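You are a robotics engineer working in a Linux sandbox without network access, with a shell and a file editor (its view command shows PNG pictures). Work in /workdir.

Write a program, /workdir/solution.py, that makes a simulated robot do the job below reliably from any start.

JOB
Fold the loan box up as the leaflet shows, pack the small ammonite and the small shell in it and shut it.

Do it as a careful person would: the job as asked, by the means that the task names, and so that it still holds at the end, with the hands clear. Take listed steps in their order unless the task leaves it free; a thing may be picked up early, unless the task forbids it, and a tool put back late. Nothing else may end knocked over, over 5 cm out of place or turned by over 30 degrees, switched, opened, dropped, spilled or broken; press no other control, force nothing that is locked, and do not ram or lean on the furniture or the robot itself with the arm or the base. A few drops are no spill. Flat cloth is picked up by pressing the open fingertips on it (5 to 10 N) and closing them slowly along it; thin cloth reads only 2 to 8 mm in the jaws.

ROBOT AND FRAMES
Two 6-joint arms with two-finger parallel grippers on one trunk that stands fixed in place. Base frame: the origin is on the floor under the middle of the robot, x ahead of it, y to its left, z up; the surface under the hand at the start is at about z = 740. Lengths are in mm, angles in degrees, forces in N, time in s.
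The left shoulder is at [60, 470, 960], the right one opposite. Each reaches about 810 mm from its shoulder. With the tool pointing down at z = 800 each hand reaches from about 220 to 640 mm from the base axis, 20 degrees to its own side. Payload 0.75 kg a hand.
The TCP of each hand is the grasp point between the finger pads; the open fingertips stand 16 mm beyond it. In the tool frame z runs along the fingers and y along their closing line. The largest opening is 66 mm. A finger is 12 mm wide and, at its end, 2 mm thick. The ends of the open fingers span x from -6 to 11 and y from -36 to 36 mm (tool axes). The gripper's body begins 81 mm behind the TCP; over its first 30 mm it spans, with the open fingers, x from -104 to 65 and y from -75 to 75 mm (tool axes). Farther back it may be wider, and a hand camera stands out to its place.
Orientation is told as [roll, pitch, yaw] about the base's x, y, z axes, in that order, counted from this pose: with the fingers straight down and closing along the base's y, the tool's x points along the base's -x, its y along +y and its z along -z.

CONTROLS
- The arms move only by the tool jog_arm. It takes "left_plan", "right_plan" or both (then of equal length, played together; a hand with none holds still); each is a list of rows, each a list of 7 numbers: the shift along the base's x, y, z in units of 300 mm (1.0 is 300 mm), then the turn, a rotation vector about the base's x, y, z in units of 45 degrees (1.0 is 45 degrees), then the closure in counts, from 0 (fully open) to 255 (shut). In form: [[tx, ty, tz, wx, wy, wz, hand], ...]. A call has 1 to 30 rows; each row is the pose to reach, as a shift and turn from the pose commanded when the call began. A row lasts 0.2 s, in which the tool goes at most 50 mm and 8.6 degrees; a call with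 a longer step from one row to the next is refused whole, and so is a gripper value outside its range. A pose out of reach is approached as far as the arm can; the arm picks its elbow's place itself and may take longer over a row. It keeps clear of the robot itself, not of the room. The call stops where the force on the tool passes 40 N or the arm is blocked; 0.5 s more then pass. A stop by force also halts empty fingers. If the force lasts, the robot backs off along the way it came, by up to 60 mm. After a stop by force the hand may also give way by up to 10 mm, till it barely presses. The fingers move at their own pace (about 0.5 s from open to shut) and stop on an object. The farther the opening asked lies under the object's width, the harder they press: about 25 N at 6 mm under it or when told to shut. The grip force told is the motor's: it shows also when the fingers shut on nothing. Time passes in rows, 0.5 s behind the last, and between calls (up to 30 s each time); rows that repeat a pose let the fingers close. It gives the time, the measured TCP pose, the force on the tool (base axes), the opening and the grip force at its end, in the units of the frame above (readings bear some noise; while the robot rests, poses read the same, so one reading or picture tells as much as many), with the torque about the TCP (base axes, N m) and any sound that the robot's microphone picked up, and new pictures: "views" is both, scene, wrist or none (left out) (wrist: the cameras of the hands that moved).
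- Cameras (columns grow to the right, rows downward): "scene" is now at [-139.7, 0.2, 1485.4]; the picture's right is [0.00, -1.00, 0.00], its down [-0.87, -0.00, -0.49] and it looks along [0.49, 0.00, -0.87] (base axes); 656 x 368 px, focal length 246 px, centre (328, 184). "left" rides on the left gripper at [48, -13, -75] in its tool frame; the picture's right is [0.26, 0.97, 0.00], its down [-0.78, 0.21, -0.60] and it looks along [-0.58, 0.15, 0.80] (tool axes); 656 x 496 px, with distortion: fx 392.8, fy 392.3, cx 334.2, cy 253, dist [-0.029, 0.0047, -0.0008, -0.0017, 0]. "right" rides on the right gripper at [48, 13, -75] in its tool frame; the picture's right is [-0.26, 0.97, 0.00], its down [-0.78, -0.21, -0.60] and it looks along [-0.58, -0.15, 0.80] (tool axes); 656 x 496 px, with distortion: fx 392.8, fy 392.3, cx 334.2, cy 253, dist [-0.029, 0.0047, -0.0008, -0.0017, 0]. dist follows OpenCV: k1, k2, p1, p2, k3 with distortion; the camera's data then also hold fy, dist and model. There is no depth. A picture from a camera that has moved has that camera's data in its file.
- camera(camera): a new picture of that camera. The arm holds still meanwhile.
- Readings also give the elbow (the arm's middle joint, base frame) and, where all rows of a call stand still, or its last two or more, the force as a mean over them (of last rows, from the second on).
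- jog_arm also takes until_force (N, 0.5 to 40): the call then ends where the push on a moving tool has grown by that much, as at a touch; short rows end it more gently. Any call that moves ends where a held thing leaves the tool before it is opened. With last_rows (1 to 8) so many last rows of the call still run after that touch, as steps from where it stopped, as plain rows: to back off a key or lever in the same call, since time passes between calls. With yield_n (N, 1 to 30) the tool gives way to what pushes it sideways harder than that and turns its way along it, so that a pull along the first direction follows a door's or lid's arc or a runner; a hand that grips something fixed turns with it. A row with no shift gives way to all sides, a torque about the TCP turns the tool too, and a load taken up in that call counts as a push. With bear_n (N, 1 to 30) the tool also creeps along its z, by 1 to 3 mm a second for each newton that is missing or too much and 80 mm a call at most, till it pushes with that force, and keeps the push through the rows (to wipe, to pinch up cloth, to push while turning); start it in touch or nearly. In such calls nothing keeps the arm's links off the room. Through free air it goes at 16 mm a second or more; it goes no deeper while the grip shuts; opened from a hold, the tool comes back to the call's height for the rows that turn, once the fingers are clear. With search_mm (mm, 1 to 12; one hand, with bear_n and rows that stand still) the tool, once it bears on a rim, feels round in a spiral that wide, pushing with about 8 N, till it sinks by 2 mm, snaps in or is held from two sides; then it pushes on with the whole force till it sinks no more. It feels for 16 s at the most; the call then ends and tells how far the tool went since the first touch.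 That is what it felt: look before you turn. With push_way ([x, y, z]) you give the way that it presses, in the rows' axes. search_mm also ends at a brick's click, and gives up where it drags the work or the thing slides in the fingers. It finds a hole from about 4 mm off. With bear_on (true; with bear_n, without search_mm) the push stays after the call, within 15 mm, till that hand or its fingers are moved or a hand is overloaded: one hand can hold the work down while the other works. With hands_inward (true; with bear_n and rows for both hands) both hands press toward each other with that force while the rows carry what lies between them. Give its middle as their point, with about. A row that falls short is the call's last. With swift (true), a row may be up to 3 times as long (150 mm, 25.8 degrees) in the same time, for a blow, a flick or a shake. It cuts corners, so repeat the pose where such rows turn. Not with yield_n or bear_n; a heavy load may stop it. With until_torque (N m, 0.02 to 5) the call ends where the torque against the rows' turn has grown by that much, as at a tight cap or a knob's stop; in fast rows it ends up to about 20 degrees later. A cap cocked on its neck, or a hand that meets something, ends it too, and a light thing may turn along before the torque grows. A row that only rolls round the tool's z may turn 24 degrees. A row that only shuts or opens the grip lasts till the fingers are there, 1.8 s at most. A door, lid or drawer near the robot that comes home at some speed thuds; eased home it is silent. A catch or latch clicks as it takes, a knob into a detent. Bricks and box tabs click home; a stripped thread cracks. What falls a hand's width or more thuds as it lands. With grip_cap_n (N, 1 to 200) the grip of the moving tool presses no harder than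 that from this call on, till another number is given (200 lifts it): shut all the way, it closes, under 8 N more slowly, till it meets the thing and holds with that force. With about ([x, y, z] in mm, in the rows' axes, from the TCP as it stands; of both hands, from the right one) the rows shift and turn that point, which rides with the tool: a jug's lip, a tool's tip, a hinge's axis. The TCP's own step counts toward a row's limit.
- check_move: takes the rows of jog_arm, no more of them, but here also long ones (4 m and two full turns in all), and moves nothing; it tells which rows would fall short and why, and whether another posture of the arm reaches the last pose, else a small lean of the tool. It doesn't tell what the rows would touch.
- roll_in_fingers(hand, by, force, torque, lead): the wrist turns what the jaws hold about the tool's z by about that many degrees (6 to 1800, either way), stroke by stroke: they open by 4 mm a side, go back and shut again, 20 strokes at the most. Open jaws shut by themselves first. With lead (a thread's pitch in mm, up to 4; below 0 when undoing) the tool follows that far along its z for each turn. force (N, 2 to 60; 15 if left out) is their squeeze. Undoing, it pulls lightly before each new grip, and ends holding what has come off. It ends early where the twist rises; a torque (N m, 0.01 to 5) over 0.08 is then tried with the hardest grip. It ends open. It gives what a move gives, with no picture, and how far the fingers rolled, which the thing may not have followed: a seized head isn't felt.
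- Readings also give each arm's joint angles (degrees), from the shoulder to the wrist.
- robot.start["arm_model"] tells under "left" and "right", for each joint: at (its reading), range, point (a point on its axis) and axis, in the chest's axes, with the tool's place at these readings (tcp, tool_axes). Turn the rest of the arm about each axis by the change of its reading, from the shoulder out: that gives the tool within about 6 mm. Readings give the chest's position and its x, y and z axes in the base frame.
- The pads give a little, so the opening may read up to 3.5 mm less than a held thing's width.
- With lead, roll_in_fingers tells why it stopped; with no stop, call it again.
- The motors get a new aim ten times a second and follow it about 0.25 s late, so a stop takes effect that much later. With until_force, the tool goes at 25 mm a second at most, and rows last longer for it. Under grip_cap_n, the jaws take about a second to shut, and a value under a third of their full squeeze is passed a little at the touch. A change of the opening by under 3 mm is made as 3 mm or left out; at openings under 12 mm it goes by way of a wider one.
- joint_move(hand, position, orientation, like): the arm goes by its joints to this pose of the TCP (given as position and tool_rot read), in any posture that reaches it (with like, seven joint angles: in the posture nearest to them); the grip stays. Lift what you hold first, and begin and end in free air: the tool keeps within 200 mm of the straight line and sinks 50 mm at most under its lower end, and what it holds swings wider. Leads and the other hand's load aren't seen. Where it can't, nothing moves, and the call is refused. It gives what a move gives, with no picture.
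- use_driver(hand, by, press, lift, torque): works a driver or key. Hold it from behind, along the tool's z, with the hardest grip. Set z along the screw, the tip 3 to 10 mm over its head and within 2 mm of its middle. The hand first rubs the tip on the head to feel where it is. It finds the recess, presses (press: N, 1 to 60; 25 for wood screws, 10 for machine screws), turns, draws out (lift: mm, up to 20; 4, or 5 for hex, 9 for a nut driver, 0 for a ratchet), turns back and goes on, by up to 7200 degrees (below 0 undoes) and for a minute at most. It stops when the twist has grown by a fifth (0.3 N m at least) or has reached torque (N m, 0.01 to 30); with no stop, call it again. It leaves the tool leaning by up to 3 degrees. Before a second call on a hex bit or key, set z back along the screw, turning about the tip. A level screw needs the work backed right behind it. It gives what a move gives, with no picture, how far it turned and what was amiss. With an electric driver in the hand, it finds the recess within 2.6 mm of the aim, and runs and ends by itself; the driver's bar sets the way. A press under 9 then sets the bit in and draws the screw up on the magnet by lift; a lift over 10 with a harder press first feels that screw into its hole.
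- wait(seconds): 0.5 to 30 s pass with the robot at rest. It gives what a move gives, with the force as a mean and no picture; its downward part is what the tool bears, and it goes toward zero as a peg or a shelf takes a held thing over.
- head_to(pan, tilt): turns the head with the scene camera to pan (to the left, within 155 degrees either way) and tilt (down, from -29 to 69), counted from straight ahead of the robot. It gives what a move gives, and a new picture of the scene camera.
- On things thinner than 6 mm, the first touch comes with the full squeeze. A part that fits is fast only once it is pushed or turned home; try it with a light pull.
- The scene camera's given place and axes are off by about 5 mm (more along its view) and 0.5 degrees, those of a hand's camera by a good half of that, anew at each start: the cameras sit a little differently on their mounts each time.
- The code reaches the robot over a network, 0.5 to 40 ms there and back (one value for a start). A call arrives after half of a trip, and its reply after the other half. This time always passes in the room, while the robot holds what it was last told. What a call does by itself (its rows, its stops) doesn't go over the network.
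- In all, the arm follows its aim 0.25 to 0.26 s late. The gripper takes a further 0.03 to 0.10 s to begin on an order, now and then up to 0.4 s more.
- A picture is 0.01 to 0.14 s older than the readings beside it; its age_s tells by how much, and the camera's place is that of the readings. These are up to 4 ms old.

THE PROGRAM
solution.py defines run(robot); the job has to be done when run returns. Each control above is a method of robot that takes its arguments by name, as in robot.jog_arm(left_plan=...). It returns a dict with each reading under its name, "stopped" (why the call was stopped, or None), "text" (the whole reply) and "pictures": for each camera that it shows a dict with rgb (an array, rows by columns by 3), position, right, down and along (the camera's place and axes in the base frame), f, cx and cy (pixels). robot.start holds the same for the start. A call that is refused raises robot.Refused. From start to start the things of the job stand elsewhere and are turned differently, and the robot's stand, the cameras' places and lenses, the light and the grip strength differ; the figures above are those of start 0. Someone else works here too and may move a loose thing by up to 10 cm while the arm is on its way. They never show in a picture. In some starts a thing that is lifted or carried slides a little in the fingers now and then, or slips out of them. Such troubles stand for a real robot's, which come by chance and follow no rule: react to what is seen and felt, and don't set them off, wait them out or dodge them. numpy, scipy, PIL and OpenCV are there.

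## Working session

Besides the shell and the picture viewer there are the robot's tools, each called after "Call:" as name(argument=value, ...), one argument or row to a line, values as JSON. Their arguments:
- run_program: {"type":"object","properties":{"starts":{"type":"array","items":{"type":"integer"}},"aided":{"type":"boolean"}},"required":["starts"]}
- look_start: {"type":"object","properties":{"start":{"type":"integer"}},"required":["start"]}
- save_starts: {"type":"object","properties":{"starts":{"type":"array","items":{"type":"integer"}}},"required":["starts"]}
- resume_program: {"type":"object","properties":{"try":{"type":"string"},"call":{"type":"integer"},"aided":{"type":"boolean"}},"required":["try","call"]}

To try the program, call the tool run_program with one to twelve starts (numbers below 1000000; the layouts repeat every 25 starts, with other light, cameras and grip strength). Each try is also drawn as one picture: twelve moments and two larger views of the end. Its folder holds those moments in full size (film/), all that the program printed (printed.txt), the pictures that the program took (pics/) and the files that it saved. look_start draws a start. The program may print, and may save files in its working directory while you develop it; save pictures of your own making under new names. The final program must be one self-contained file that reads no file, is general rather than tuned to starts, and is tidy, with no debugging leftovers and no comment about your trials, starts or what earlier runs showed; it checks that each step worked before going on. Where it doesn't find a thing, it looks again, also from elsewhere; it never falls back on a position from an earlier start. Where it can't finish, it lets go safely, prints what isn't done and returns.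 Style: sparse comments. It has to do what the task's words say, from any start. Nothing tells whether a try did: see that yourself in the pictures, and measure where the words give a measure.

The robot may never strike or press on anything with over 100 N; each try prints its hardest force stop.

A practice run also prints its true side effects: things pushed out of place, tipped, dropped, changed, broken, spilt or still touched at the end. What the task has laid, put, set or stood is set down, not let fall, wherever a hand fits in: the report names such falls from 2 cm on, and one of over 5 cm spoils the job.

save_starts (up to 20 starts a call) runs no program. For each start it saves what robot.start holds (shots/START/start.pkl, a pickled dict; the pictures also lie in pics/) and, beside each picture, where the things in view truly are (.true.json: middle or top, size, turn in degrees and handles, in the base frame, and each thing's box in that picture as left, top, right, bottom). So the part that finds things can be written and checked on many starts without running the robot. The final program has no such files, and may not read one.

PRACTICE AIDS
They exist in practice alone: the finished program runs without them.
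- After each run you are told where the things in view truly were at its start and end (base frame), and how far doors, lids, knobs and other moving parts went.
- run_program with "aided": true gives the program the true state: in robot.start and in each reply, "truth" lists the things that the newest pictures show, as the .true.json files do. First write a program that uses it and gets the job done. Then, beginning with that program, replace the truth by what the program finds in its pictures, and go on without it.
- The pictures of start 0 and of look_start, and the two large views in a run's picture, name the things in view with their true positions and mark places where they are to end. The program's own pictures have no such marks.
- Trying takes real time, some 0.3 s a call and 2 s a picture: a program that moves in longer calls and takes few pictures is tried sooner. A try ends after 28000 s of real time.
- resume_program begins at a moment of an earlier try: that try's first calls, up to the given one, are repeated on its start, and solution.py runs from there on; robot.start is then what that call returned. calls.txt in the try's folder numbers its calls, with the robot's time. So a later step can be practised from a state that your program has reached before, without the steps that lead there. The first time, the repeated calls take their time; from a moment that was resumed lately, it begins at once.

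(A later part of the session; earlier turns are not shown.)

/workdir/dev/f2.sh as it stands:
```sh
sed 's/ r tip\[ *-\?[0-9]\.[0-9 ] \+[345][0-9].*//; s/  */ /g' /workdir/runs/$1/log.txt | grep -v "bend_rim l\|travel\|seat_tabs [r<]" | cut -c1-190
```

Call:
resume_program(
  try="062_start66",
  call=297,
  aided=true,
)

```text
start 66: the program ran to its end; ended at 725 s after 58 calls; force stops 0; side effects: none; picture: runs/066_start66/film.png
truly, at the start (base frame, mm): loan box middle [240.0, -86.0, 741.0], turned -176.0 degrees; small ammonite middle [463.0, 155.0, 751.0], turned 53.0 degrees; loan box inside top [240.0, -87.0, 743.0], turned -176.0 degrees; small shell middle [336.0, 112.0, 751.0], turned -106.0 degrees; loan box left side middle [346.0, -78.0, 741.0], turned to -0.0 degrees (shut 90.0, open 0.0); loan box left back ear middle [352.0, -171.0, 741.0], turned to 0.0 degrees (shut 90.0, open 0.0); loan box left front ear middle [339.0, 16.0, 741.0], turned to -0.0 degrees (shut 90.0, open 0.0); loan box back wall middle [246.0, -179.0, 741.0], turned to -0.0 degrees (shut 90.0, open 0.0); loan box inner wall middle [229.0, 63.0, 741.0], turned to 0.0 degrees (shut 90.0, open 0.0); loan box front wall middle [233.0, 8.0, 741.0], turned to -0.0 degrees (shut 90.0, open 0.0); loan box wall top middle [231.0, 36.0, 741.0], turned to -0.0 degrees (shut 90.0, open 0.0); loan box left lid wing middle [348.0, -264.0, 741.0], turned to 0.0 degrees (shut 90.0, open 0.0); loan box lid middle [252.0, -267.0, 741.0], turned to -0.0 degrees (shut 90.0, open 0.0); box leaflet middle [669.0, -169.0, 873.0], turned -93.0 degrees; loan box lid flap middle [258.0, -351.0, 741.0], turned to 0.0 degrees (shut 90.0, open 0.0)
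truly, at the end (base frame, mm): loan box middle [366.0, -17.0, 742.0], turned 176.0 degrees; small ammonite middle [305.0, 268.0, 751.0], turned 54.0 degrees; loan box inside top [366.0, -19.0, 743.0], turned 176.0 degrees; small shell middle [406.0, 268.0, 751.0], turned -106.0 degrees; loan box right back ear middle [307.0, -81.0, 766.0], turned to 87.0 degrees (shut 90.0, open 0.0); loan box right side middle [284.0, -12.0, 766.0], turned to 89.1 degrees (shut 90.0, open 0.0); loan box back wall middle [360.0, -111.0, 741.0], turned to -0.0 degrees (shut 90.0, open 0.0); loan box left back ear middle [416.0, -88.0, 766.0], turned to 86.2 degrees (shut 90.0, open 0.0); loan box right lid wing middle [259.0, -196.0, 742.0], turned to 0.0 degrees (shut 90.0, open 0.0); loan box lid middle [354.0, -199.0, 742.0], turned to 0.0 degrees (shut 90.0, open 0.0); loan box wall top middle [370.0, 49.0, 791.0], turned to 85.0 degrees (shut 90.0, open 0.0); loan box inner wall middle [370.0, 45.0, 767.0], turned to 94.2 degrees (shut 90.0, open 0.0); loan box left side middle [448.0, -22.0, 766.0], turned to 89.1 degrees (shut 90.0, open 0.0); loan box front wall middle [370.0, 52.0, 766.0], turned to 89.4 degrees (shut 90.0, open 0.0); loan box left lid wing middle [449.0, -208.0, 742.0], turned to 0.1 degrees (shut 90.0, open 0.0); loan box lid flap middle [349.0, -283.0, 742.0], turned to 0.1 degrees (shut 90.0, open 0.0)
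truly, parts that move: loan box left side turns from 90 (shut) to 0 (open) degrees: -0 at the start, -0 to 89.1 on the way, 89.1 at the end; loan box left back ear turns from 90 (shut) to 0 (open) degrees: 0 at the start, 0 to 86.2 on the way, 86.2 at the end; loan box left front ear turns from 90 (shut) to 0 (open) degrees: -0 at the start, -0 to 97 on the way, 89.6 at the end; loan box back wall turns from 90 (shut) to 0 (open) degrees: -0 at the start, -0.2 to -0 on the way, -0 at the end; loan box inner wall turns from 90 (shut) to 0 (open) degrees: 0 at the start, 0 to 119.9 on the way, 94.2 at the end; loan box front wall turns from 90 (shut) to 0 (open) degrees: -0 at the start, -0.1 to 91.8 on the way, 89.4 at the end; loan box wall top turns from 90 (shut) to 0 (open) degrees: -0 at the start, -0 to 85.4 on the way, 85 at the end; loan box left lid wing turns from 90 (shut) to 0 (open) degrees: 0 at the start, 0 to 0.1 on the way, 0.1 at the end
== s7 call 355 t=725
```

```bash
cd /workdir && dev/f2.sh 066_start66 | head -40
```

```text
 see304 l 30 ok 254 259 1 box[6.6 7.8] 0.4 inner=15~2(12) FBE=91~2(86)
 307 bend_rim inner=14 l tip[ -46.1 -111.4 40.5] e[-1.1 -0.3 -0.4] F[ 2.1 -1.9 4.1] g1.9/0 G33
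 308 bend_rim front=0 top=12 inner=99 l tip[ -46. -123.8 3.9] e[-1.1 -1.1 -2. ] F[ 1.8 -7.1 11.2] g1.9/0 G33
 309 bend_rim top=10 inner=101 
 310 bend_rim front=25 top=8 inner=63 l tip[ -45.9 -119.2 27.1] e[-1. -2.3 -3.7] F[-4.2 3.4 0.2] g1.9/0 G33
 311 bend_rim front=21 inner=58 l tip[ -45.3 -119.7 27.2] e[-0.3 -2.8 -3.6] F[-2. 1.2 -0.8] g29.8/30 G0
 see314 l 30 ok 245 262 1 box[6.8 6.5] 0.5 front=20~1(21) top=10~4(7) inner=56~4(58) FBE=92~2(86)
 316 roll_rim FFE=93 
 317 roll_rim front=85 NFE=89 FFE=88 
 318 insist front=89 top=6 FFE=92 l tip[-46.1 -54.3 54.7] e[-1.1 -0.7 0.6] F[ 0.8 -3.2 -0.9] g49.9/50 G1
 319 insist front=91 top=8 inner=66 NFE=92 FFE=94 l tip[-46.4 -50.7 51.4] e[-1.4 0.4 2. ] F[ 3.7 -4.1 3.9] g49.9/49 G0
 320 insist inner=77 NFE=103 FS=77 FFE=96 l tip[-46.8 -50.2 46.4] e[-1.8 0.5 2.5] F[ 2. -4.4 6.3] g49.6/49 G0
 321 insist top=11 inner=81 FS=79 l tip[-47. -51.4 45.5] e[-1.8 0.1 7.3] F[ 5.9 -6.2 11.1] g49.6/48 G0
 322 insist inner=87 NFE=101 l tip[-47.3 -49.4 44.5] e[-2.1 3.3 13.1] F[ 5.9 -5.4 16.4] g43.4/44 G0
 323 insist top=16 inner=103 NFE=91 FS=82 FFE=91 l tip[-47.1 -52.1 34.6] e[-1.9 3.2 10.1] F[ 2.5 -1.4 7.2] g38.8/39 G0
 324 insist front=89 top=20 inner=112 FS=84 l tip[-47.2 -54.6 29.5] e[-1.9 4.4 11.2] F[ 4.4 -0.5 12.7] g32.2/31 G9
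 325 insist top=27 inner=116 NS=85 l tip[-47.7 -58.3 28.6] e[-2.3 5.3 15.4] F[ 2.4 0.7 16.8] g23.9/22 G27
 326 insist top=40 inner=118 NS=87 FS=87 <90.5 40.4 118.5 tab 22.5,7.0 G8.7> l tip[-48.5 -60.9 21.7] e[-3.3 4.6 13.8] F[ 2.6 -3.9 14.3] g19.2/0 G9
 327 insist top=60 inner=120 <90.5 59.6 119.9 tab 6.2,2.0 G15.5> l tip[-49.1 -65.7 13.4] e[-3.9 -0.1 5.4] F[ 2.5 -5.9 9.9] g8.4/0 G16
 328 let_go <90.5 59.8 119.6 tab 6.3,2.0 G15.8> 
 333 insist <90.5 60.4 119.1 tab 6.3,2.0 G15.7> l tip[-49. -65.5 13.4] e[-3.8 0.1 5.4] F[ 0.3 -2. 3.2] g8.4/0 G16 r tip[ 61.3 -63.8 53.9] e[-0.7 0.7 1.8] F[ 1.5 2.1 13. ] g0.0/0 G12
 334 insist <90.5 60.5 119.0 tab 6.3,1.9 G15.9> l tip[-49.1 -65.5 13.4] e[-3.9 0.1 5.4] F[ 0.2 -1.6 4.2] g8.4/0 G16 r tip[ 61.2 -63.8 53.9] e[-0.8 0.7 1.8] F[ 1.1 0.7 14.1] g0.0/0 G12
 335 insist <90.5 60.6 118.9 tab 6.3,1.9 G15.3> l tip[-49.1 -65.4 13.3] e[-3.9 0.2 5.3] F[ 0.3 -1.7 5.3] g8.4/0 G15 r tip[ 61.2 -63.8 53.9] e[-0.8 0.7 1.8] F[ 0.4 1. 14.3] g0.0/0 G12
 336 insist <90.5 60.8 118.7 tab 6.3,1.9 G15.7> l tip[-49.2 -65.3 13.3] e[-4. 0.3 5.3] F[-0.3 -1.6 3.3] g8.4/0 G16 r tip[ 61. -63.8 53.9] e[-1. 0.7 1.8] F[ 0.1 1.3 21.6] g0.0/0 G11
 337 insist inner=118 <90.5 61.2 118.3 tab 6.3,1.9 G16.6> l tip[-49.2 -65.2 13.3] e[-4. 0.4 5.3] F[ 0.1 -2.4 2.5] g8.4/0 G17 r tip[ 60.9 -63.6 53.9] e[-1.2 0.9 1.9] F[ 0.8 3. 27.2] g0.0/0 G1
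 338 insist top=70 inner=106 <90.0 69.9 106.5 tab 9.5,1.1 G0.0> l tip[-48.2 -64. 11.1] e[-3.1 1.6 3.1] F[ 0.4 -0.6 0.2] g12.4/12 G0 r tip[ 61.1 -63.1 53.3] e[-1. 1.4 1.3] F[-0.5 1.3 26.2] g0
 339 insist <89.7 70.6 106.8 tab 8.6,1.0 G1.2> l tip[-48.2 -64.4 10.8] e[-3.1 1.2 2.8] F[ 0.9 -1.8 1.4] g11.2/12 G1 r tip[ 61.2 -63.6 53.1] e[-0.8 0.9 1. ] F[ 0.5 -1.8 12.5] g0.0/0 G12
 340 insist inner=110 <90.0 70.6 109.6 tab 6.1,0.9 G23.2> l tip[-48.3 -64.9 11.1] e[-3.2 0.8 3.1] F[-0.2 -1.8 4.9] g8.4/0 G23 r tip[ 61.2 -63.4 53.2] e[-0.8 1. 1.1] F[ 1.2 2.1 14.5] g0.0/0 G
 341 insist <90.0 70.6 109.6 tab 6.1,0.9 G23.4> l tip[-48.3 -64.9 11.1] e[-3.2 0.8 3.1] F[ 0.2 -1.6 4. ] g8.4/0 G23 r tip[ 61.2 -63.4 53.2] e[-0.8 1. 1.1] F[ 0.6 2.1 13.8] g0.0/0 G11
 342 insist <90.0 70.6 109.5 tab 6.2,0.9 G23.4> l tip[-48.3 -64.9 11.1] e[-3.2 0.8 3.1] F[ 0.7 -1.4 2. ] g8.4/0 G23 r tip[ 61.1 -63.3 53.2] e[-0.9 1.2 1.2] F[-0.1 -1.3 18. ] g0.0/0 G12
 343 insist <90.0 70.8 109.4 tab 6.2,0.9 G23.6> l tip[-48.3 -64.9 11.1] e[-3.2 0.8 3.1] F[-0.4 -1. 1.7] g8.4/0 G24 r tip[ 61.1 -63. 53.2] e[-1. 1.5 1.2] F[-1.1 0.4 27.1] g0.0/0 G12
 [344] heard: click, click
 344 insist top=85 inner=95 NS=89 FS=89 <90.5 85.2 94.6 tab 6.8,-0.8 G0.0> l tip[-48.1 -63.9 10.8] e[-3. 1.7 2.8] F[ 1. -0.5 1.2] g12.4/12 G0 r tip[ 61.1 -62. 51.4] e[-1.1 2.5 -0.6] F[-0.4 1
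 345 insist <90.5 85.4 94.6 tab 6.7,-0.8 G0.0> l tip[-47.2 -65. 9.3] e[-2.1 0.6 1.3] F[ 1.7 -2. 1.4] g16.4/16 G0 r tip[ 61.2 -62. 51.4] e[-1.1 2.4 -0.6] F[-0. 0.7 21.6] g0.0/0 G12
 346 insist <90.5 85.4 94.6 tab 6.7,-0.8 G0.1> l tip[-48.2 -64.1 9.2] e[-3.1 1.5 1.2] F[-1.4 1.6 -0.2] g30.4/30 G0 r tip[ 61.2 -62. 51.4] e[-1.1 2.4 -0.6] F[-0.7 1.2 21.9] g0.0/0 G12
 [347] right hand out of reach, approached as far as the arm can: row 4 (row 4: the arm would meet the other arm; short by 7.0 mm and 0.0 degrees)
 [348] right hand out of reach, approached as far as the arm can: row 1 (row 1: the arm would meet the other arm; short by 20.0 mm and 1.0 degrees)
 [349] right hand out of reach, approached as far as the arm can: row 1 (row 1: the arm would meet the other arm; short by 31.0 mm and 1.0 degrees)
 see353 l 30 ok 304 302 0 box[6.5 7.3] 0.9 front=92~10(89) top=90~1(85) inner=90~1(94) FBE=92~2(86)
 see355 l 30 ok 226 226 1 box[6.3 7.2] 0.9 front=89~1(89) top=90~1(85) inner=90~1(94) FBE=92~3(86)
```

```bash
cd /workdir; ls; wc -l src/*.py; cat dev/T; cat dev/mk.sh; ls dev | head -100
```

```text
__pycache__
dev
m.png
m1.png
m2.png
mosaic.png
old
pics
runs
shots
solution.py
src
start0
  110 src/a_kin.py
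  103 src/b_box.py
  342 src/c_vision.py
  226 src/d_rig.py
   56 src/e_space.py
  245 src/f_hands.py
  621 src/g_job.py
 1703 total
TRACE={"pry","sweep","insist","pick","set_down","stow","tuck_flap","swing_lid","seat_tabs","turn_ear","bend_rim","nudge"}; KEEP=False; TAIL=1; FINE=True
#!/bin/bash
# usage: mk.sh 'settings' [experiment file]
cd /workdir; cat src/*.py dev/harness.py > solution.py; echo "$1" >> solution.py; [ -n "$2" ] && cat dev/$2.py >> solution.py; python3 -m py_compile solution.py
T
ba.py
bacams.pkl
base.py
cal1.pkl
cal8.pkl
calib.py
cat.py
collect.py
dbg.py
e60.py
e61.py
e62.py
e63.py
e64.py
e65.py
exp.py
exp_click.py
exp_lid0.py
exp_lid1.py
exp_lid2.py
exp_lid3.py
exp_roll.py
exp_tuck.py
exp_wings.py
f2.sh
fake.py
fr.sh
geo.py
harness.py
hull.py
kin.py
lib.py
mk.sh
mosaic.py
moved.py
ops.py
sm.py
st.py
stiff.py
sub.py
t.py
top.py
truepose.npy
vw.py
```

```bash
cd /workdir; sed -n 1,420p src/g_job.py
```

```text
# ---------------------------------------------------------------- the job

class Crease:
    """A hinge as it lies now; angles count from its parent's plane, in degrees."""

    def __init__(self, world, name, along=0.0, beyond=0.0):
        panel = PANELS[name]
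        R, t = world.frames()[panel.parent]
        self.out, self.up = R @ panel.outward, R[:, 2]
        self.axis = np.cross(self.out, self.up)
        self.origin = t + R @ panel.pivot + along * self.axis + beyond * self.out

    def ray(self, angle):
        return self.out * np.cos(rad(angle)) + self.up * np.sin(rad(angle))

    def at(self, r, angle):
        return self.origin + r * self.ray(angle)

    def turned(self, R, angle):
        return rot(self.axis * rad(angle)) @ R


FAR_PLACE, MID_PLACE, NEAR_PLACE = 345, 375, 397
TRAY_Y, LID_Y = 10, 115
WALL_STANDING = {name: (89.5, 1) for name in HINGES if name in ("top", "inner") or "side" in name or "front" in name}
SEATS = vec(-36, -6, 0), vec(36, -6, 0)
SHELF = vec(410, 270, TABLE + FOSSIL_HEIGHT / 2)


class Job(Hands):
    def steps(self):
        return [("find the box", self.find_box), ("clear a space for folding", self.clear_space),
                ("lay the blank straight", self.lay_straight), ("raise the sides", self.raise_sides),
                ("fold the ears in", self.fold_ears), ("raise the front wall", self.raise_front),
                ("lock the front wall", self.lock_front), ("raise the lid's wings and flap", self.raise_wings),
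                ("pack the fossils", self.pack), ("shut the lid", self.shut)]

    def scene_views(self):
        """Pictures from the head, first straight ahead and then to the sides."""
        self.let_go()
        self.park(*HANDS)
        for pan in (0, 25, -25):
            yield self.rig.view("scene", self.rig.robot.head_to(pan=pan, tilt=61))

    def find_box(self):
        for _ in retries(3, "the blank is not to be seen"):
            for view in self.scene_views():
                self.world.assume_box(15, self.world.find_box(view, self.world.x, 300, np.pi)[1][PLANAR])
                if self.world.update(view):
                    break
            if min(self.calibrate(hand, 7) for hand in HANDS) >= 4:
                return

    def lay_straight(self):
        self.see("right", (0, 40))
        self.arrange(FAR_PLACE, TRAY_Y - 15, spots=BLANK_SPOTS, lean=30)
        self.park("left")
        for hand in reversed(HANDS):
            self.calibrate(hand, 7)

    # ------------------------------------------------------------ fossils

    def mat_views(self):
        """Pictures from the head, and then from the hands."""
        yield from self.scene_views()
        for hand, x, y in (("left", 380, 250), ("left", 300, 100), ("left", 500, 100), ("right", 450, -150)):
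            R = posture(INWARD[hand], 0, X)
            self.travel(hand, self.facing(hand, R, vec(x, y, TABLE), 380))
            view = self.rig.view(hand)
            self.park(hand)
            yield view

    def fossils(self, count):
        """Where the fossils on the mat lie."""
        found = []
        for view in self.mat_views():
            found += [f for f in find_fossils(self.world, view) if all(np.linalg.norm(f - g) > 35 for g in found)]
            if len(found) >= count:
                break
        return found[:count]

    def in_the_way(self, fossil):
        return fossil[0] < 610 and fossil[1] < SHELF[1] - (28 if self.world.margin(SHELF) > 25 else 58)

    def clear_space(self):
        """Sets the fossils to the left of where the box is folded."""
        self.world.find_mat(next(self.scene_views()))
        for _ in retries(8, "the fossils are not out of the way"):
            fossils = sorted(self.fossils(2), key=lambda fossil: (not self.in_the_way(fossil), fossil[1]))
            if len(fossils) < 2:
                continue
            if not self.in_the_way(fossils[0]):
                return
            with self.attempt():
                self.set_aside(*fossils)

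    def grasps(self, fossil):
        """The hands and poses that reach a fossil, the most upright first."""
        for lean in (0, 12, 24, 36, 45):
            for hand in HANDS if lean > 20 else ["left"]:
                toward = level(fossil - shoulder(hand))
                for turn in sorted(range(-90, 91, 15), key=abs):
                    heading = rot(Z * rad(turn)) @ toward
                    R = posture(heading, lean, np.cross(Z, heading))
                    pose = pinching(R, fossil + R[:, 2] * 6, gap=OPEN)
                    if self.reaches(hand, pose) and PLATFORM.distance(hand_points(pose)) > 12:
                        yield hand, pose

    def best_grasp(self, fossil, others):
        """The first grasp that keeps clear of the other fossils and the box's walls, else the one that nearly does."""
        walls = np.vstack([edge_points([PANELS[name].bounds], 8) @ R.T + t for name, (R, t) in self.world.frames().items()])
        walls = walls[walls[:, 2] > TABLE + 10]

        def clearance(grasp):
            hand = hand_blocks(grasp[1])
            return min(8, hand.distance(walls), hand.distance(np.reshape(others, (-1, 3))) - 26)

        grasp = max(self.grasps(fossil), key=clearance, default=None)
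        if not grasp:
            raise Trouble("a fossil is out of reach")
        return grasp

    def pick(self, fossil, others):
        """Takes a fossil after a last look from just above it; gives the hand and the fossil's middle, or None."""
        for _ in range(3):
            hand, pose = self.best_grasp(fossil, others)
            self.park(OTHER[hand])
            self.travel(hand, pose.shifted(-pose.R[:, 2] * 70))
            seen = [f for f in find_fossils(self.world, self.rig.view(hand)) if np.linalg.norm(f - fossil) < 40]
            if not seen:
                return None
            shift, fossil = seen[0] - fossil, seen[0]
            if np.linalg.norm(shift) < 20:
                break
        pose = pose.shifted(shift)
        self.rig.move(hand, pose.shifted(-pose.R[:, 2] * 30))
        self.rig.settle(hand, 2)
        self.rig.push(hand, pose, step=10)
        if self.rig.pose(hand).p[2] < pose.p[2] + 7 and 16 < self.rig.grip(hand, 0, 7, grip_cap_n=15) < 57:
            return hand, fossil
        self.withdraw(hand)
        return None

    def set_down(self, hand, pose):
        width = self.rig.pose(hand).gap
        self.rig.move(hand, pose.shifted(Z * 8), step=15)
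        self.rig.settle(hand, 2)
        self.rig.push(hand, pose.shifted(-Z), step=4)
        self.rig.grip(hand, min(OPEN, width + 12), 4, grip_cap_n=200)
        self.rig.move(hand, self.rig.goal[hand].shifted(Z * 70), step=15)

    def set_aside(self, fossil, other):
        taken = self.pick(fossil, [other])
        if not taken:
            return
        hand, fossil = taken
        held, frames = self.rig.goal[hand], self.world.frames()
        card = [Blocks(PANELS[name].bounds, t, R) for name, (R, t) in frames.items()]
        spots = [vec(x, y, fossil[2]) for x in np.arange(290, max(541, fossil[0]), 10) for y in range(-100, 281, 5)]
        for spot in sorted(spots, key=lambda spot: np.linalg.norm((spot - SHELF) * (0.1, 1, 0))):
            pose = held.shifted(spot - fossil)
            if (self.world.margin(spot) > 36 and np.linalg.norm(spot - other) > 95
                    and min(piece.distance(spot[None]) for piece in card) > 45
                    and self.reaches(hand, pose) and PLATFORM.distance(hand_points(pose)) > 12):
                self.rig.move(hand, held.shifted(Z * 30), pose.shifted(Z * 30), step=20)
                self.set_down(hand, pose)
                return
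        self.set_down(hand, held)

    # ------------------------------------------------------------ folding with a fingertip

    def edge_posture(self, hand, crease, lean, camera):
        """Fingers that open across a crease, tilted so that only the outer one reaches the table."""
        toward = crease.axis * np.sign(crease.axis @ (crease.origin - shoulder(hand)))
        return crease.turned(posture(toward, lean, crease.out, camera), -9)

    def pry(self, hand, R, crease, span, force, to=60):
        """Presses a fingertip against the edge of a flat panel and lifts the panel by friction."""
        rig, holder = self.rig, self.holder[0]

        def edge(angle, push=0.0, lift=0.0, off=0.0, up=-1.0):
            point = crease.at(span + off, angle) + Z * up
            return touching(R, point, lift * crease.ray(angle + 90) - push * crease.ray(angle), OPEN, crease.out)

        self.travel(hand, edge(0, off=8, up=4))
        rig.settle(hand)
        rig.play({hand: [edge(0, 0, -7, off=6)] * 2}, free=False)
        arc = [edge(0, force * k, lift) for k, lift in ((0.25, -6), (0.5, -5), (0.8, -4), (1, -4), (1, -2))]
        arc += [edge(angle, force, 4 * min(1, angle / 15)) for angle in range(3, to + 1, 3)]
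        rig.play({hand: arc, holder: [self.brace(crease.out * force * k) for k in (0.1, 0.25, 0.4, 0.55)]}, free=False)
        rig.play({hand: [edge(to, force * k, 3) for k in (0.65, 0.3, 0)] + [edge(to - 5, off=13)] * 2,
                  holder: [self.brace(crease.out * force * k) for k in (0.35, 0.15, 0)]}, free=False)

    def sweep(self, hand, R, crease, span, start, to, force, r, tilt=0.0):
        """Pushes a raised panel over with the outer finger, holds it there and lets it spring back."""
        def ride(angle, force):
            if angle > 60:
                return touching(crease.turned(R, -np.interp(angle, (90, 140), (0, tilt))),
                                crease.at(r, angle) - crease.ray(angle + 90) * CARD / 2, crease.ray(angle + 90) * force,
                                np.interp(angle, (60, 90, 130), (OPEN, 40, 14)), crease.out)
            depth = min(16, span * np.sin(rad(angle)) - 3)
            return touching(R, crease.at(span, angle) - crease.ray(80) * depth,
                            crease.ray(155) * force / np.sin(rad(min(90, angle + 25))), OPEN, crease.out)

        def arc(a, b, force):
            return [ride(angle, force) for angle in np.linspace(a, b, int(abs(b - a) / 10) + 2)]

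        beside = ride(start, 0).shifted(crease.out * 12)
        if np.linalg.norm(self.rig.goal[hand].p - beside.p) > 110:
            self.travel(hand, beside.shifted(Z * 20))
        self.rig.move(hand, beside, step=10)
        self.rig.push(hand, *arc(start, to, force))
        self.rig.robot.wait(seconds=5)
        self.rig.push(hand, *arc(to, 0.5 * to, 0))
        self.rig.move(hand, self.rig.goal[hand].shifted(Z * 45 + crease.out * 5))

    def fold(self, name, holding, to, least, force, lean, camera=-1, along=0.0, tilt=0.0):
        """Folds a panel up with the right hand, so far over that it springs back to about `least` degrees or more."""
        panel, world = PANELS[name], self.world
        spot = panel.pivot[:2] * (0.5, 0.9)
        ears = [ear for ear in HINGES if PANELS[ear].parent == name]
        for n in retries(6, f"the {name} does not stay up"):
            with self.attempt():
                self.secure("left", holding, spot, [name])
                crease, angle = Crease(world, name, along), world.angle(name)
                R = self.edge_posture("right", crease, lean, camera)
                if angle < 20:
                    self.pry("right", R, crease, panel.span, 17 + n)
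                self.sweep("right", R, crease, panel.span, max(20, angle - 10), to, force, 0.75 * panel.span, tilt)
            world.assume_fold(name, 0.59 * to, 35)
            for ear in ears:
                world.assume_fold(ear, -1, 4)
            self.see("right", spot, [name], ears, least)
            if world.angle(name) - world.doubt(name) > least - n:
                return
            if world.angle(name) > 0.45 * to:
                to, force = to + 2, force + 1

    def raise_sides(self):
        self.fold("far side", (45, -15, 24, 43), 145, 77, 5.5, 24)
        self.arrange(NEAR_PLACE, TRAY_Y, (135, -15))
        self.fold("near side", (-45, -15, 24, 43), 145, 77, 5.5, 20)

    # ------------------------------------------------------------ ears

    def turn_ear(self, hand, name):
        """Pinches an ear from above and turns it well past its place."""
        world, rig, side = self.world, self.rig, PANELS[name].parent
        world.assume_fold(side, 86, 5)
        crease, start = Crease(world, name), max(0, world.angle(name))
        R = tool_axes(-crease.axis * np.sign(crease.axis[2]), crease.up)

        def at(angle, gap=0.0):
            return pinching(crease.turned(R, angle), crease.at(36, angle), gap=gap)

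        def roll(angle):
            return abs(world.joints(hand, at(angle).p, at(angle).R)[5])

        if roll(75) > np.pi / 2:
            R = R * (-1, -1, 1)
        self.travel(hand, at(start, 40).shifted(Z * 35))
        rig.settle(hand, 1.5)
        rig.move(hand, at(start, 40), step=10)
        if rig.grip(hand, 0, 6, grip_cap_n=16) > 0.8:
            rig.play({hand: [at(angle) for angle in np.linspace(start, 150, 22)]}, free=False)
            rig.robot.wait(seconds=5)
            rig.play({hand: [at(angle) for angle in np.linspace(150, 88, 10)]}, free=False)
        rig.grip(hand, 26, 3, grip_cap_n=200)
        rig.move(hand, rig.goal[hand].shifted(Z * 50))

    def fold_ears(self):
        for end, hand, y in (("back", "right", -150), ("front", "left", 120)):
            self.arrange(MID_PLACE, TRAY_Y - 5, (0, -150))
            for name in (f"far {end} ear", f"near {end} ear"):
                for _ in retries(4, f"the {name} does not stay in"):
                    with self.attempt():
                        self.secure(OTHER[hand], (0, y, 12))
                        self.turn_ear(hand, name)
                    self.world.assume_fold(name, 86, 30)
                    self.see(hand, check=[name])
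                    if self.world.angle(name) > 55:
                        self.world.assume_fold(name, 86, 3)
                        break

    # ------------------------------------------------------------ front wall

    def hold_tray(self):
        self.secure("right", (0, 52, 22, 45, -1, CARD / 2, 12), (0, -60))

    def raise_front(self):
        world = self.world
        for n in retries(5, "the front wall does not stay up"):
            with self.attempt():
                self.hold_tray()
                crease = Crease(world, "front")
                R = self.edge_posture("left", crease, 0, -1)
                if world.angle("front") + world.angle("inner") < 8:
                    self.pry("left", R, Crease(world, "front", beyond=52.4), 50.8, 16 + n, 54)
                self.sweep("left", R, crease, 101, 7, 92, 2.5 + 0.5 * n, 86)
            world.assume_folds({"front": (41, 18), "top": (4, 3), "inner": (16, 8)})
            self.see("left", (0, -90), ["front", "inner"], ["top"])
            if world.angle("front") > 25:
                return

    def front_crease(self):
        """Where along the front wall the left hand works, and its tool axes for fingers that straddle the wall."""
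        crease = Crease(self.world, "front", 45)
        return crease, posture(X, 0, crease.out)

    def bend_rim(self):
        """Pinches the front wall where its rim begins, and creases the rim."""
        world, rig, hand = self.world, self.rig, "left"
        crease, R = self.front_crease()
        start = world.angle("front"), world.angle("top") + world.angle("inner")

        def at(wall, rim, force=0.0, gap=0.0, back=0.0):
            point = crease.at(WALL, wall) + crease.ray(wall + rim / 4) * RIM + crease.ray(wall + rim) * (3 + back)
            return pinching(crease.turned(R, wall + rim - 90), point, -force * crease.ray(wall + 70), gap)

        self.travel(hand, at(*start, gap=44, back=70))
        rig.move(hand, at(*start, gap=44), step=12)
        rig.settle(hand, 1.5)
        if rig.grip(hand, 0, 6) > 0.8:
            rig.push(hand, at(25, 40, 4), at(4, 80, 8), at(0, 112, 10), step=9)
            rig.robot.wait(seconds=5)
            rig.push(hand, at(15, 90, 3), at(28, 68))
        rig.grip(hand, 30, 3)
        rig.move(hand, rig.goal[hand].shifted(-rig.goal[hand].R[:, 2] * 75), step=20)

    def roll_rim(self):
        """The outer finger stands the front wall up; the inner one rolls the rim over the ears, and both squeeze."""
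        rig, hand, start = self.rig, "left", self.world.angle("front")
        crease, R = self.front_crease()

        def outer(wall, r, tilt, gap=OPEN, inward=0.0, down=0.0):
            point = crease.at(r, wall) - crease.ray(wall + 90) * CARD / 2
            return touching(crease.turned(R, -tilt), point, inward * crease.ray(wall + 90) - down * Z, gap, crease.out)

        def inner(slope):
            point = crease.at(54, 94) + np.interp(slope, (150, 255), (34, 42)) * crease.ray(slope) - crease.ray(slope + 90) * CARD / 2
            height, play = np.interp(slope, (150, 200, 255), (36, 30, 13)), np.interp(slope, (165, 195), (0, 4))
            push = np.interp(slope, (150, 180, 240), (0, 2.5, 5)) * crease.ray(slope + 90) - (2.5 - 0.6 * play) * crease.out
            return spanning(point, crease.at(height, 90) + (CARD / 2 + play) * crease.out, crease.axis, push)

        self.travel(hand, outer(start - 12, 75, 45).shifted(Z * 15))
        rig.move(hand, outer(start - 12, 62, 45), outer(start - 12, 42, 45), step=10)
        rig.push(hand, *(outer(*row, inward=3.5) for row in np.linspace((start, 42, 45), (89, 38, 59), 6)), step=10)
        for slope in range(150, 256, 15):
            self.insist({hand: rig.path(hand, [inner(slope)], 4)})
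        squeezing = [pinching(R, crease.at(8, 90) - crease.out * 3.4, -2 * Z)] * 6
        self.insist({hand: squeezing}, grip_cap_n=12)
        if rig.pose(hand).gap > 15:
            rocking = [outer(89, 8, tilt, 9, down=2) for tilt in np.repeat((0, 4, 8, 4, 0), 4)]
            self.insist({hand: rocking + squeezing}, grip_cap_n=16)

    def insist(self, paths, **options):
        """Plays rows in which the card may snap away from the fingers, which ends a move early."""
        for _ in range(3):
            holding = {self.holder[0]: [self.holder[1]]} if self.holder else {}
            try:
                return self.rig.play({**holding, **paths}, free=False, **options)
            except Stopped as stop:
                if "left the tool" not in str(stop):
                    raise
                paths = {hand: path[-1:] * 3 for hand, path in paths.items()}

    def roll_front(self):
        world = self.world
        self.hold_tray()
        if world.angle("top") + world.angle("inner") < 45:
            self.bend_rim()
            world.assume_folds({"front": (23, 8), "top": (10, 6), "inner": (56, 8)})
            self.see("left", (0, -90), ["front"], ["top", "inner"])
        self.roll_rim()

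    def straddle_front(self):
        crease, R = self.front_crease()
        pose = pinching(R, crease.at(14, 90) - crease.out * 3.4, gap=26)
        self.travel("left", pose.shifted(Z * 45))
        self.rig.settle("left", 1.5)
        self.rig.push("left", pose, pose.shifted(gap=14), step=10)

    def seat_tabs(self, clicks):
        """With the wall between the fingers of the left hand, the right one presses its tabs into the floor."""
        rig = self.rig
        top = pinching(posture(X, 20, Y) @ rot(-Z * np.pi / 2), self.on_box(62, -64.5, WALL + CARD))

        def press(force, gap, cap=16):
            self.insist({"left": [rig.goal["left"].shifted(gap=gap)] * 4, "right": [top.shifted(push=-force * Z)]},
                        grip_cap_n=cap)

        self.let_go()
        rig.move("right", rig.goal["right"].shifted(Z * 50), top.shifted(Z * 30 - Y * 90), top.shifted(Z * 10))
        rig.settle("right", 1.2)
        rig.push("right", top, top.shifted(push=-2 * Z), step=5)
        for _ in range(3):
            for force, gap in ((6, None), (7, 0), (7, 0), (13, 0), (20, 0), (20, 12)):
                press(force, gap)
            if rig.clicks > clicks:
                break
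        press(18, 16)
        press(18, 30, 200)
        rig.push("right", top.shifted(push=-8 * Z), top, top.shifted(Z * 30), top.shifted(Z * 50 - Y * 160), step=15)
        rig.move("left", rig.goal["left"].shifted(Z * 70), step=15)

    def lock_front(self):
        """The wall can also stand with its tabs beside their slots: only a click tells that they are in."""
        world, clicks = self.world, self.rig.clicks
        for _ in retries(5, "the tabs of the front wall do not catch"):
            with self.attempt():
                if world.angle("front") < 82:
                    clicks = self.rig.clicks
                    self.roll_front()
                else:
                    self.straddle_front()
                self.seat_tabs(clicks)
            if self.rig.clicks > clicks:
                world.assume_folds({**WALL_STANDING, "front": (88, 12)})
            else:
                world.assume_folds({"front": (65, 20), "top": (40, 20), "inner": (70, 15)})
```

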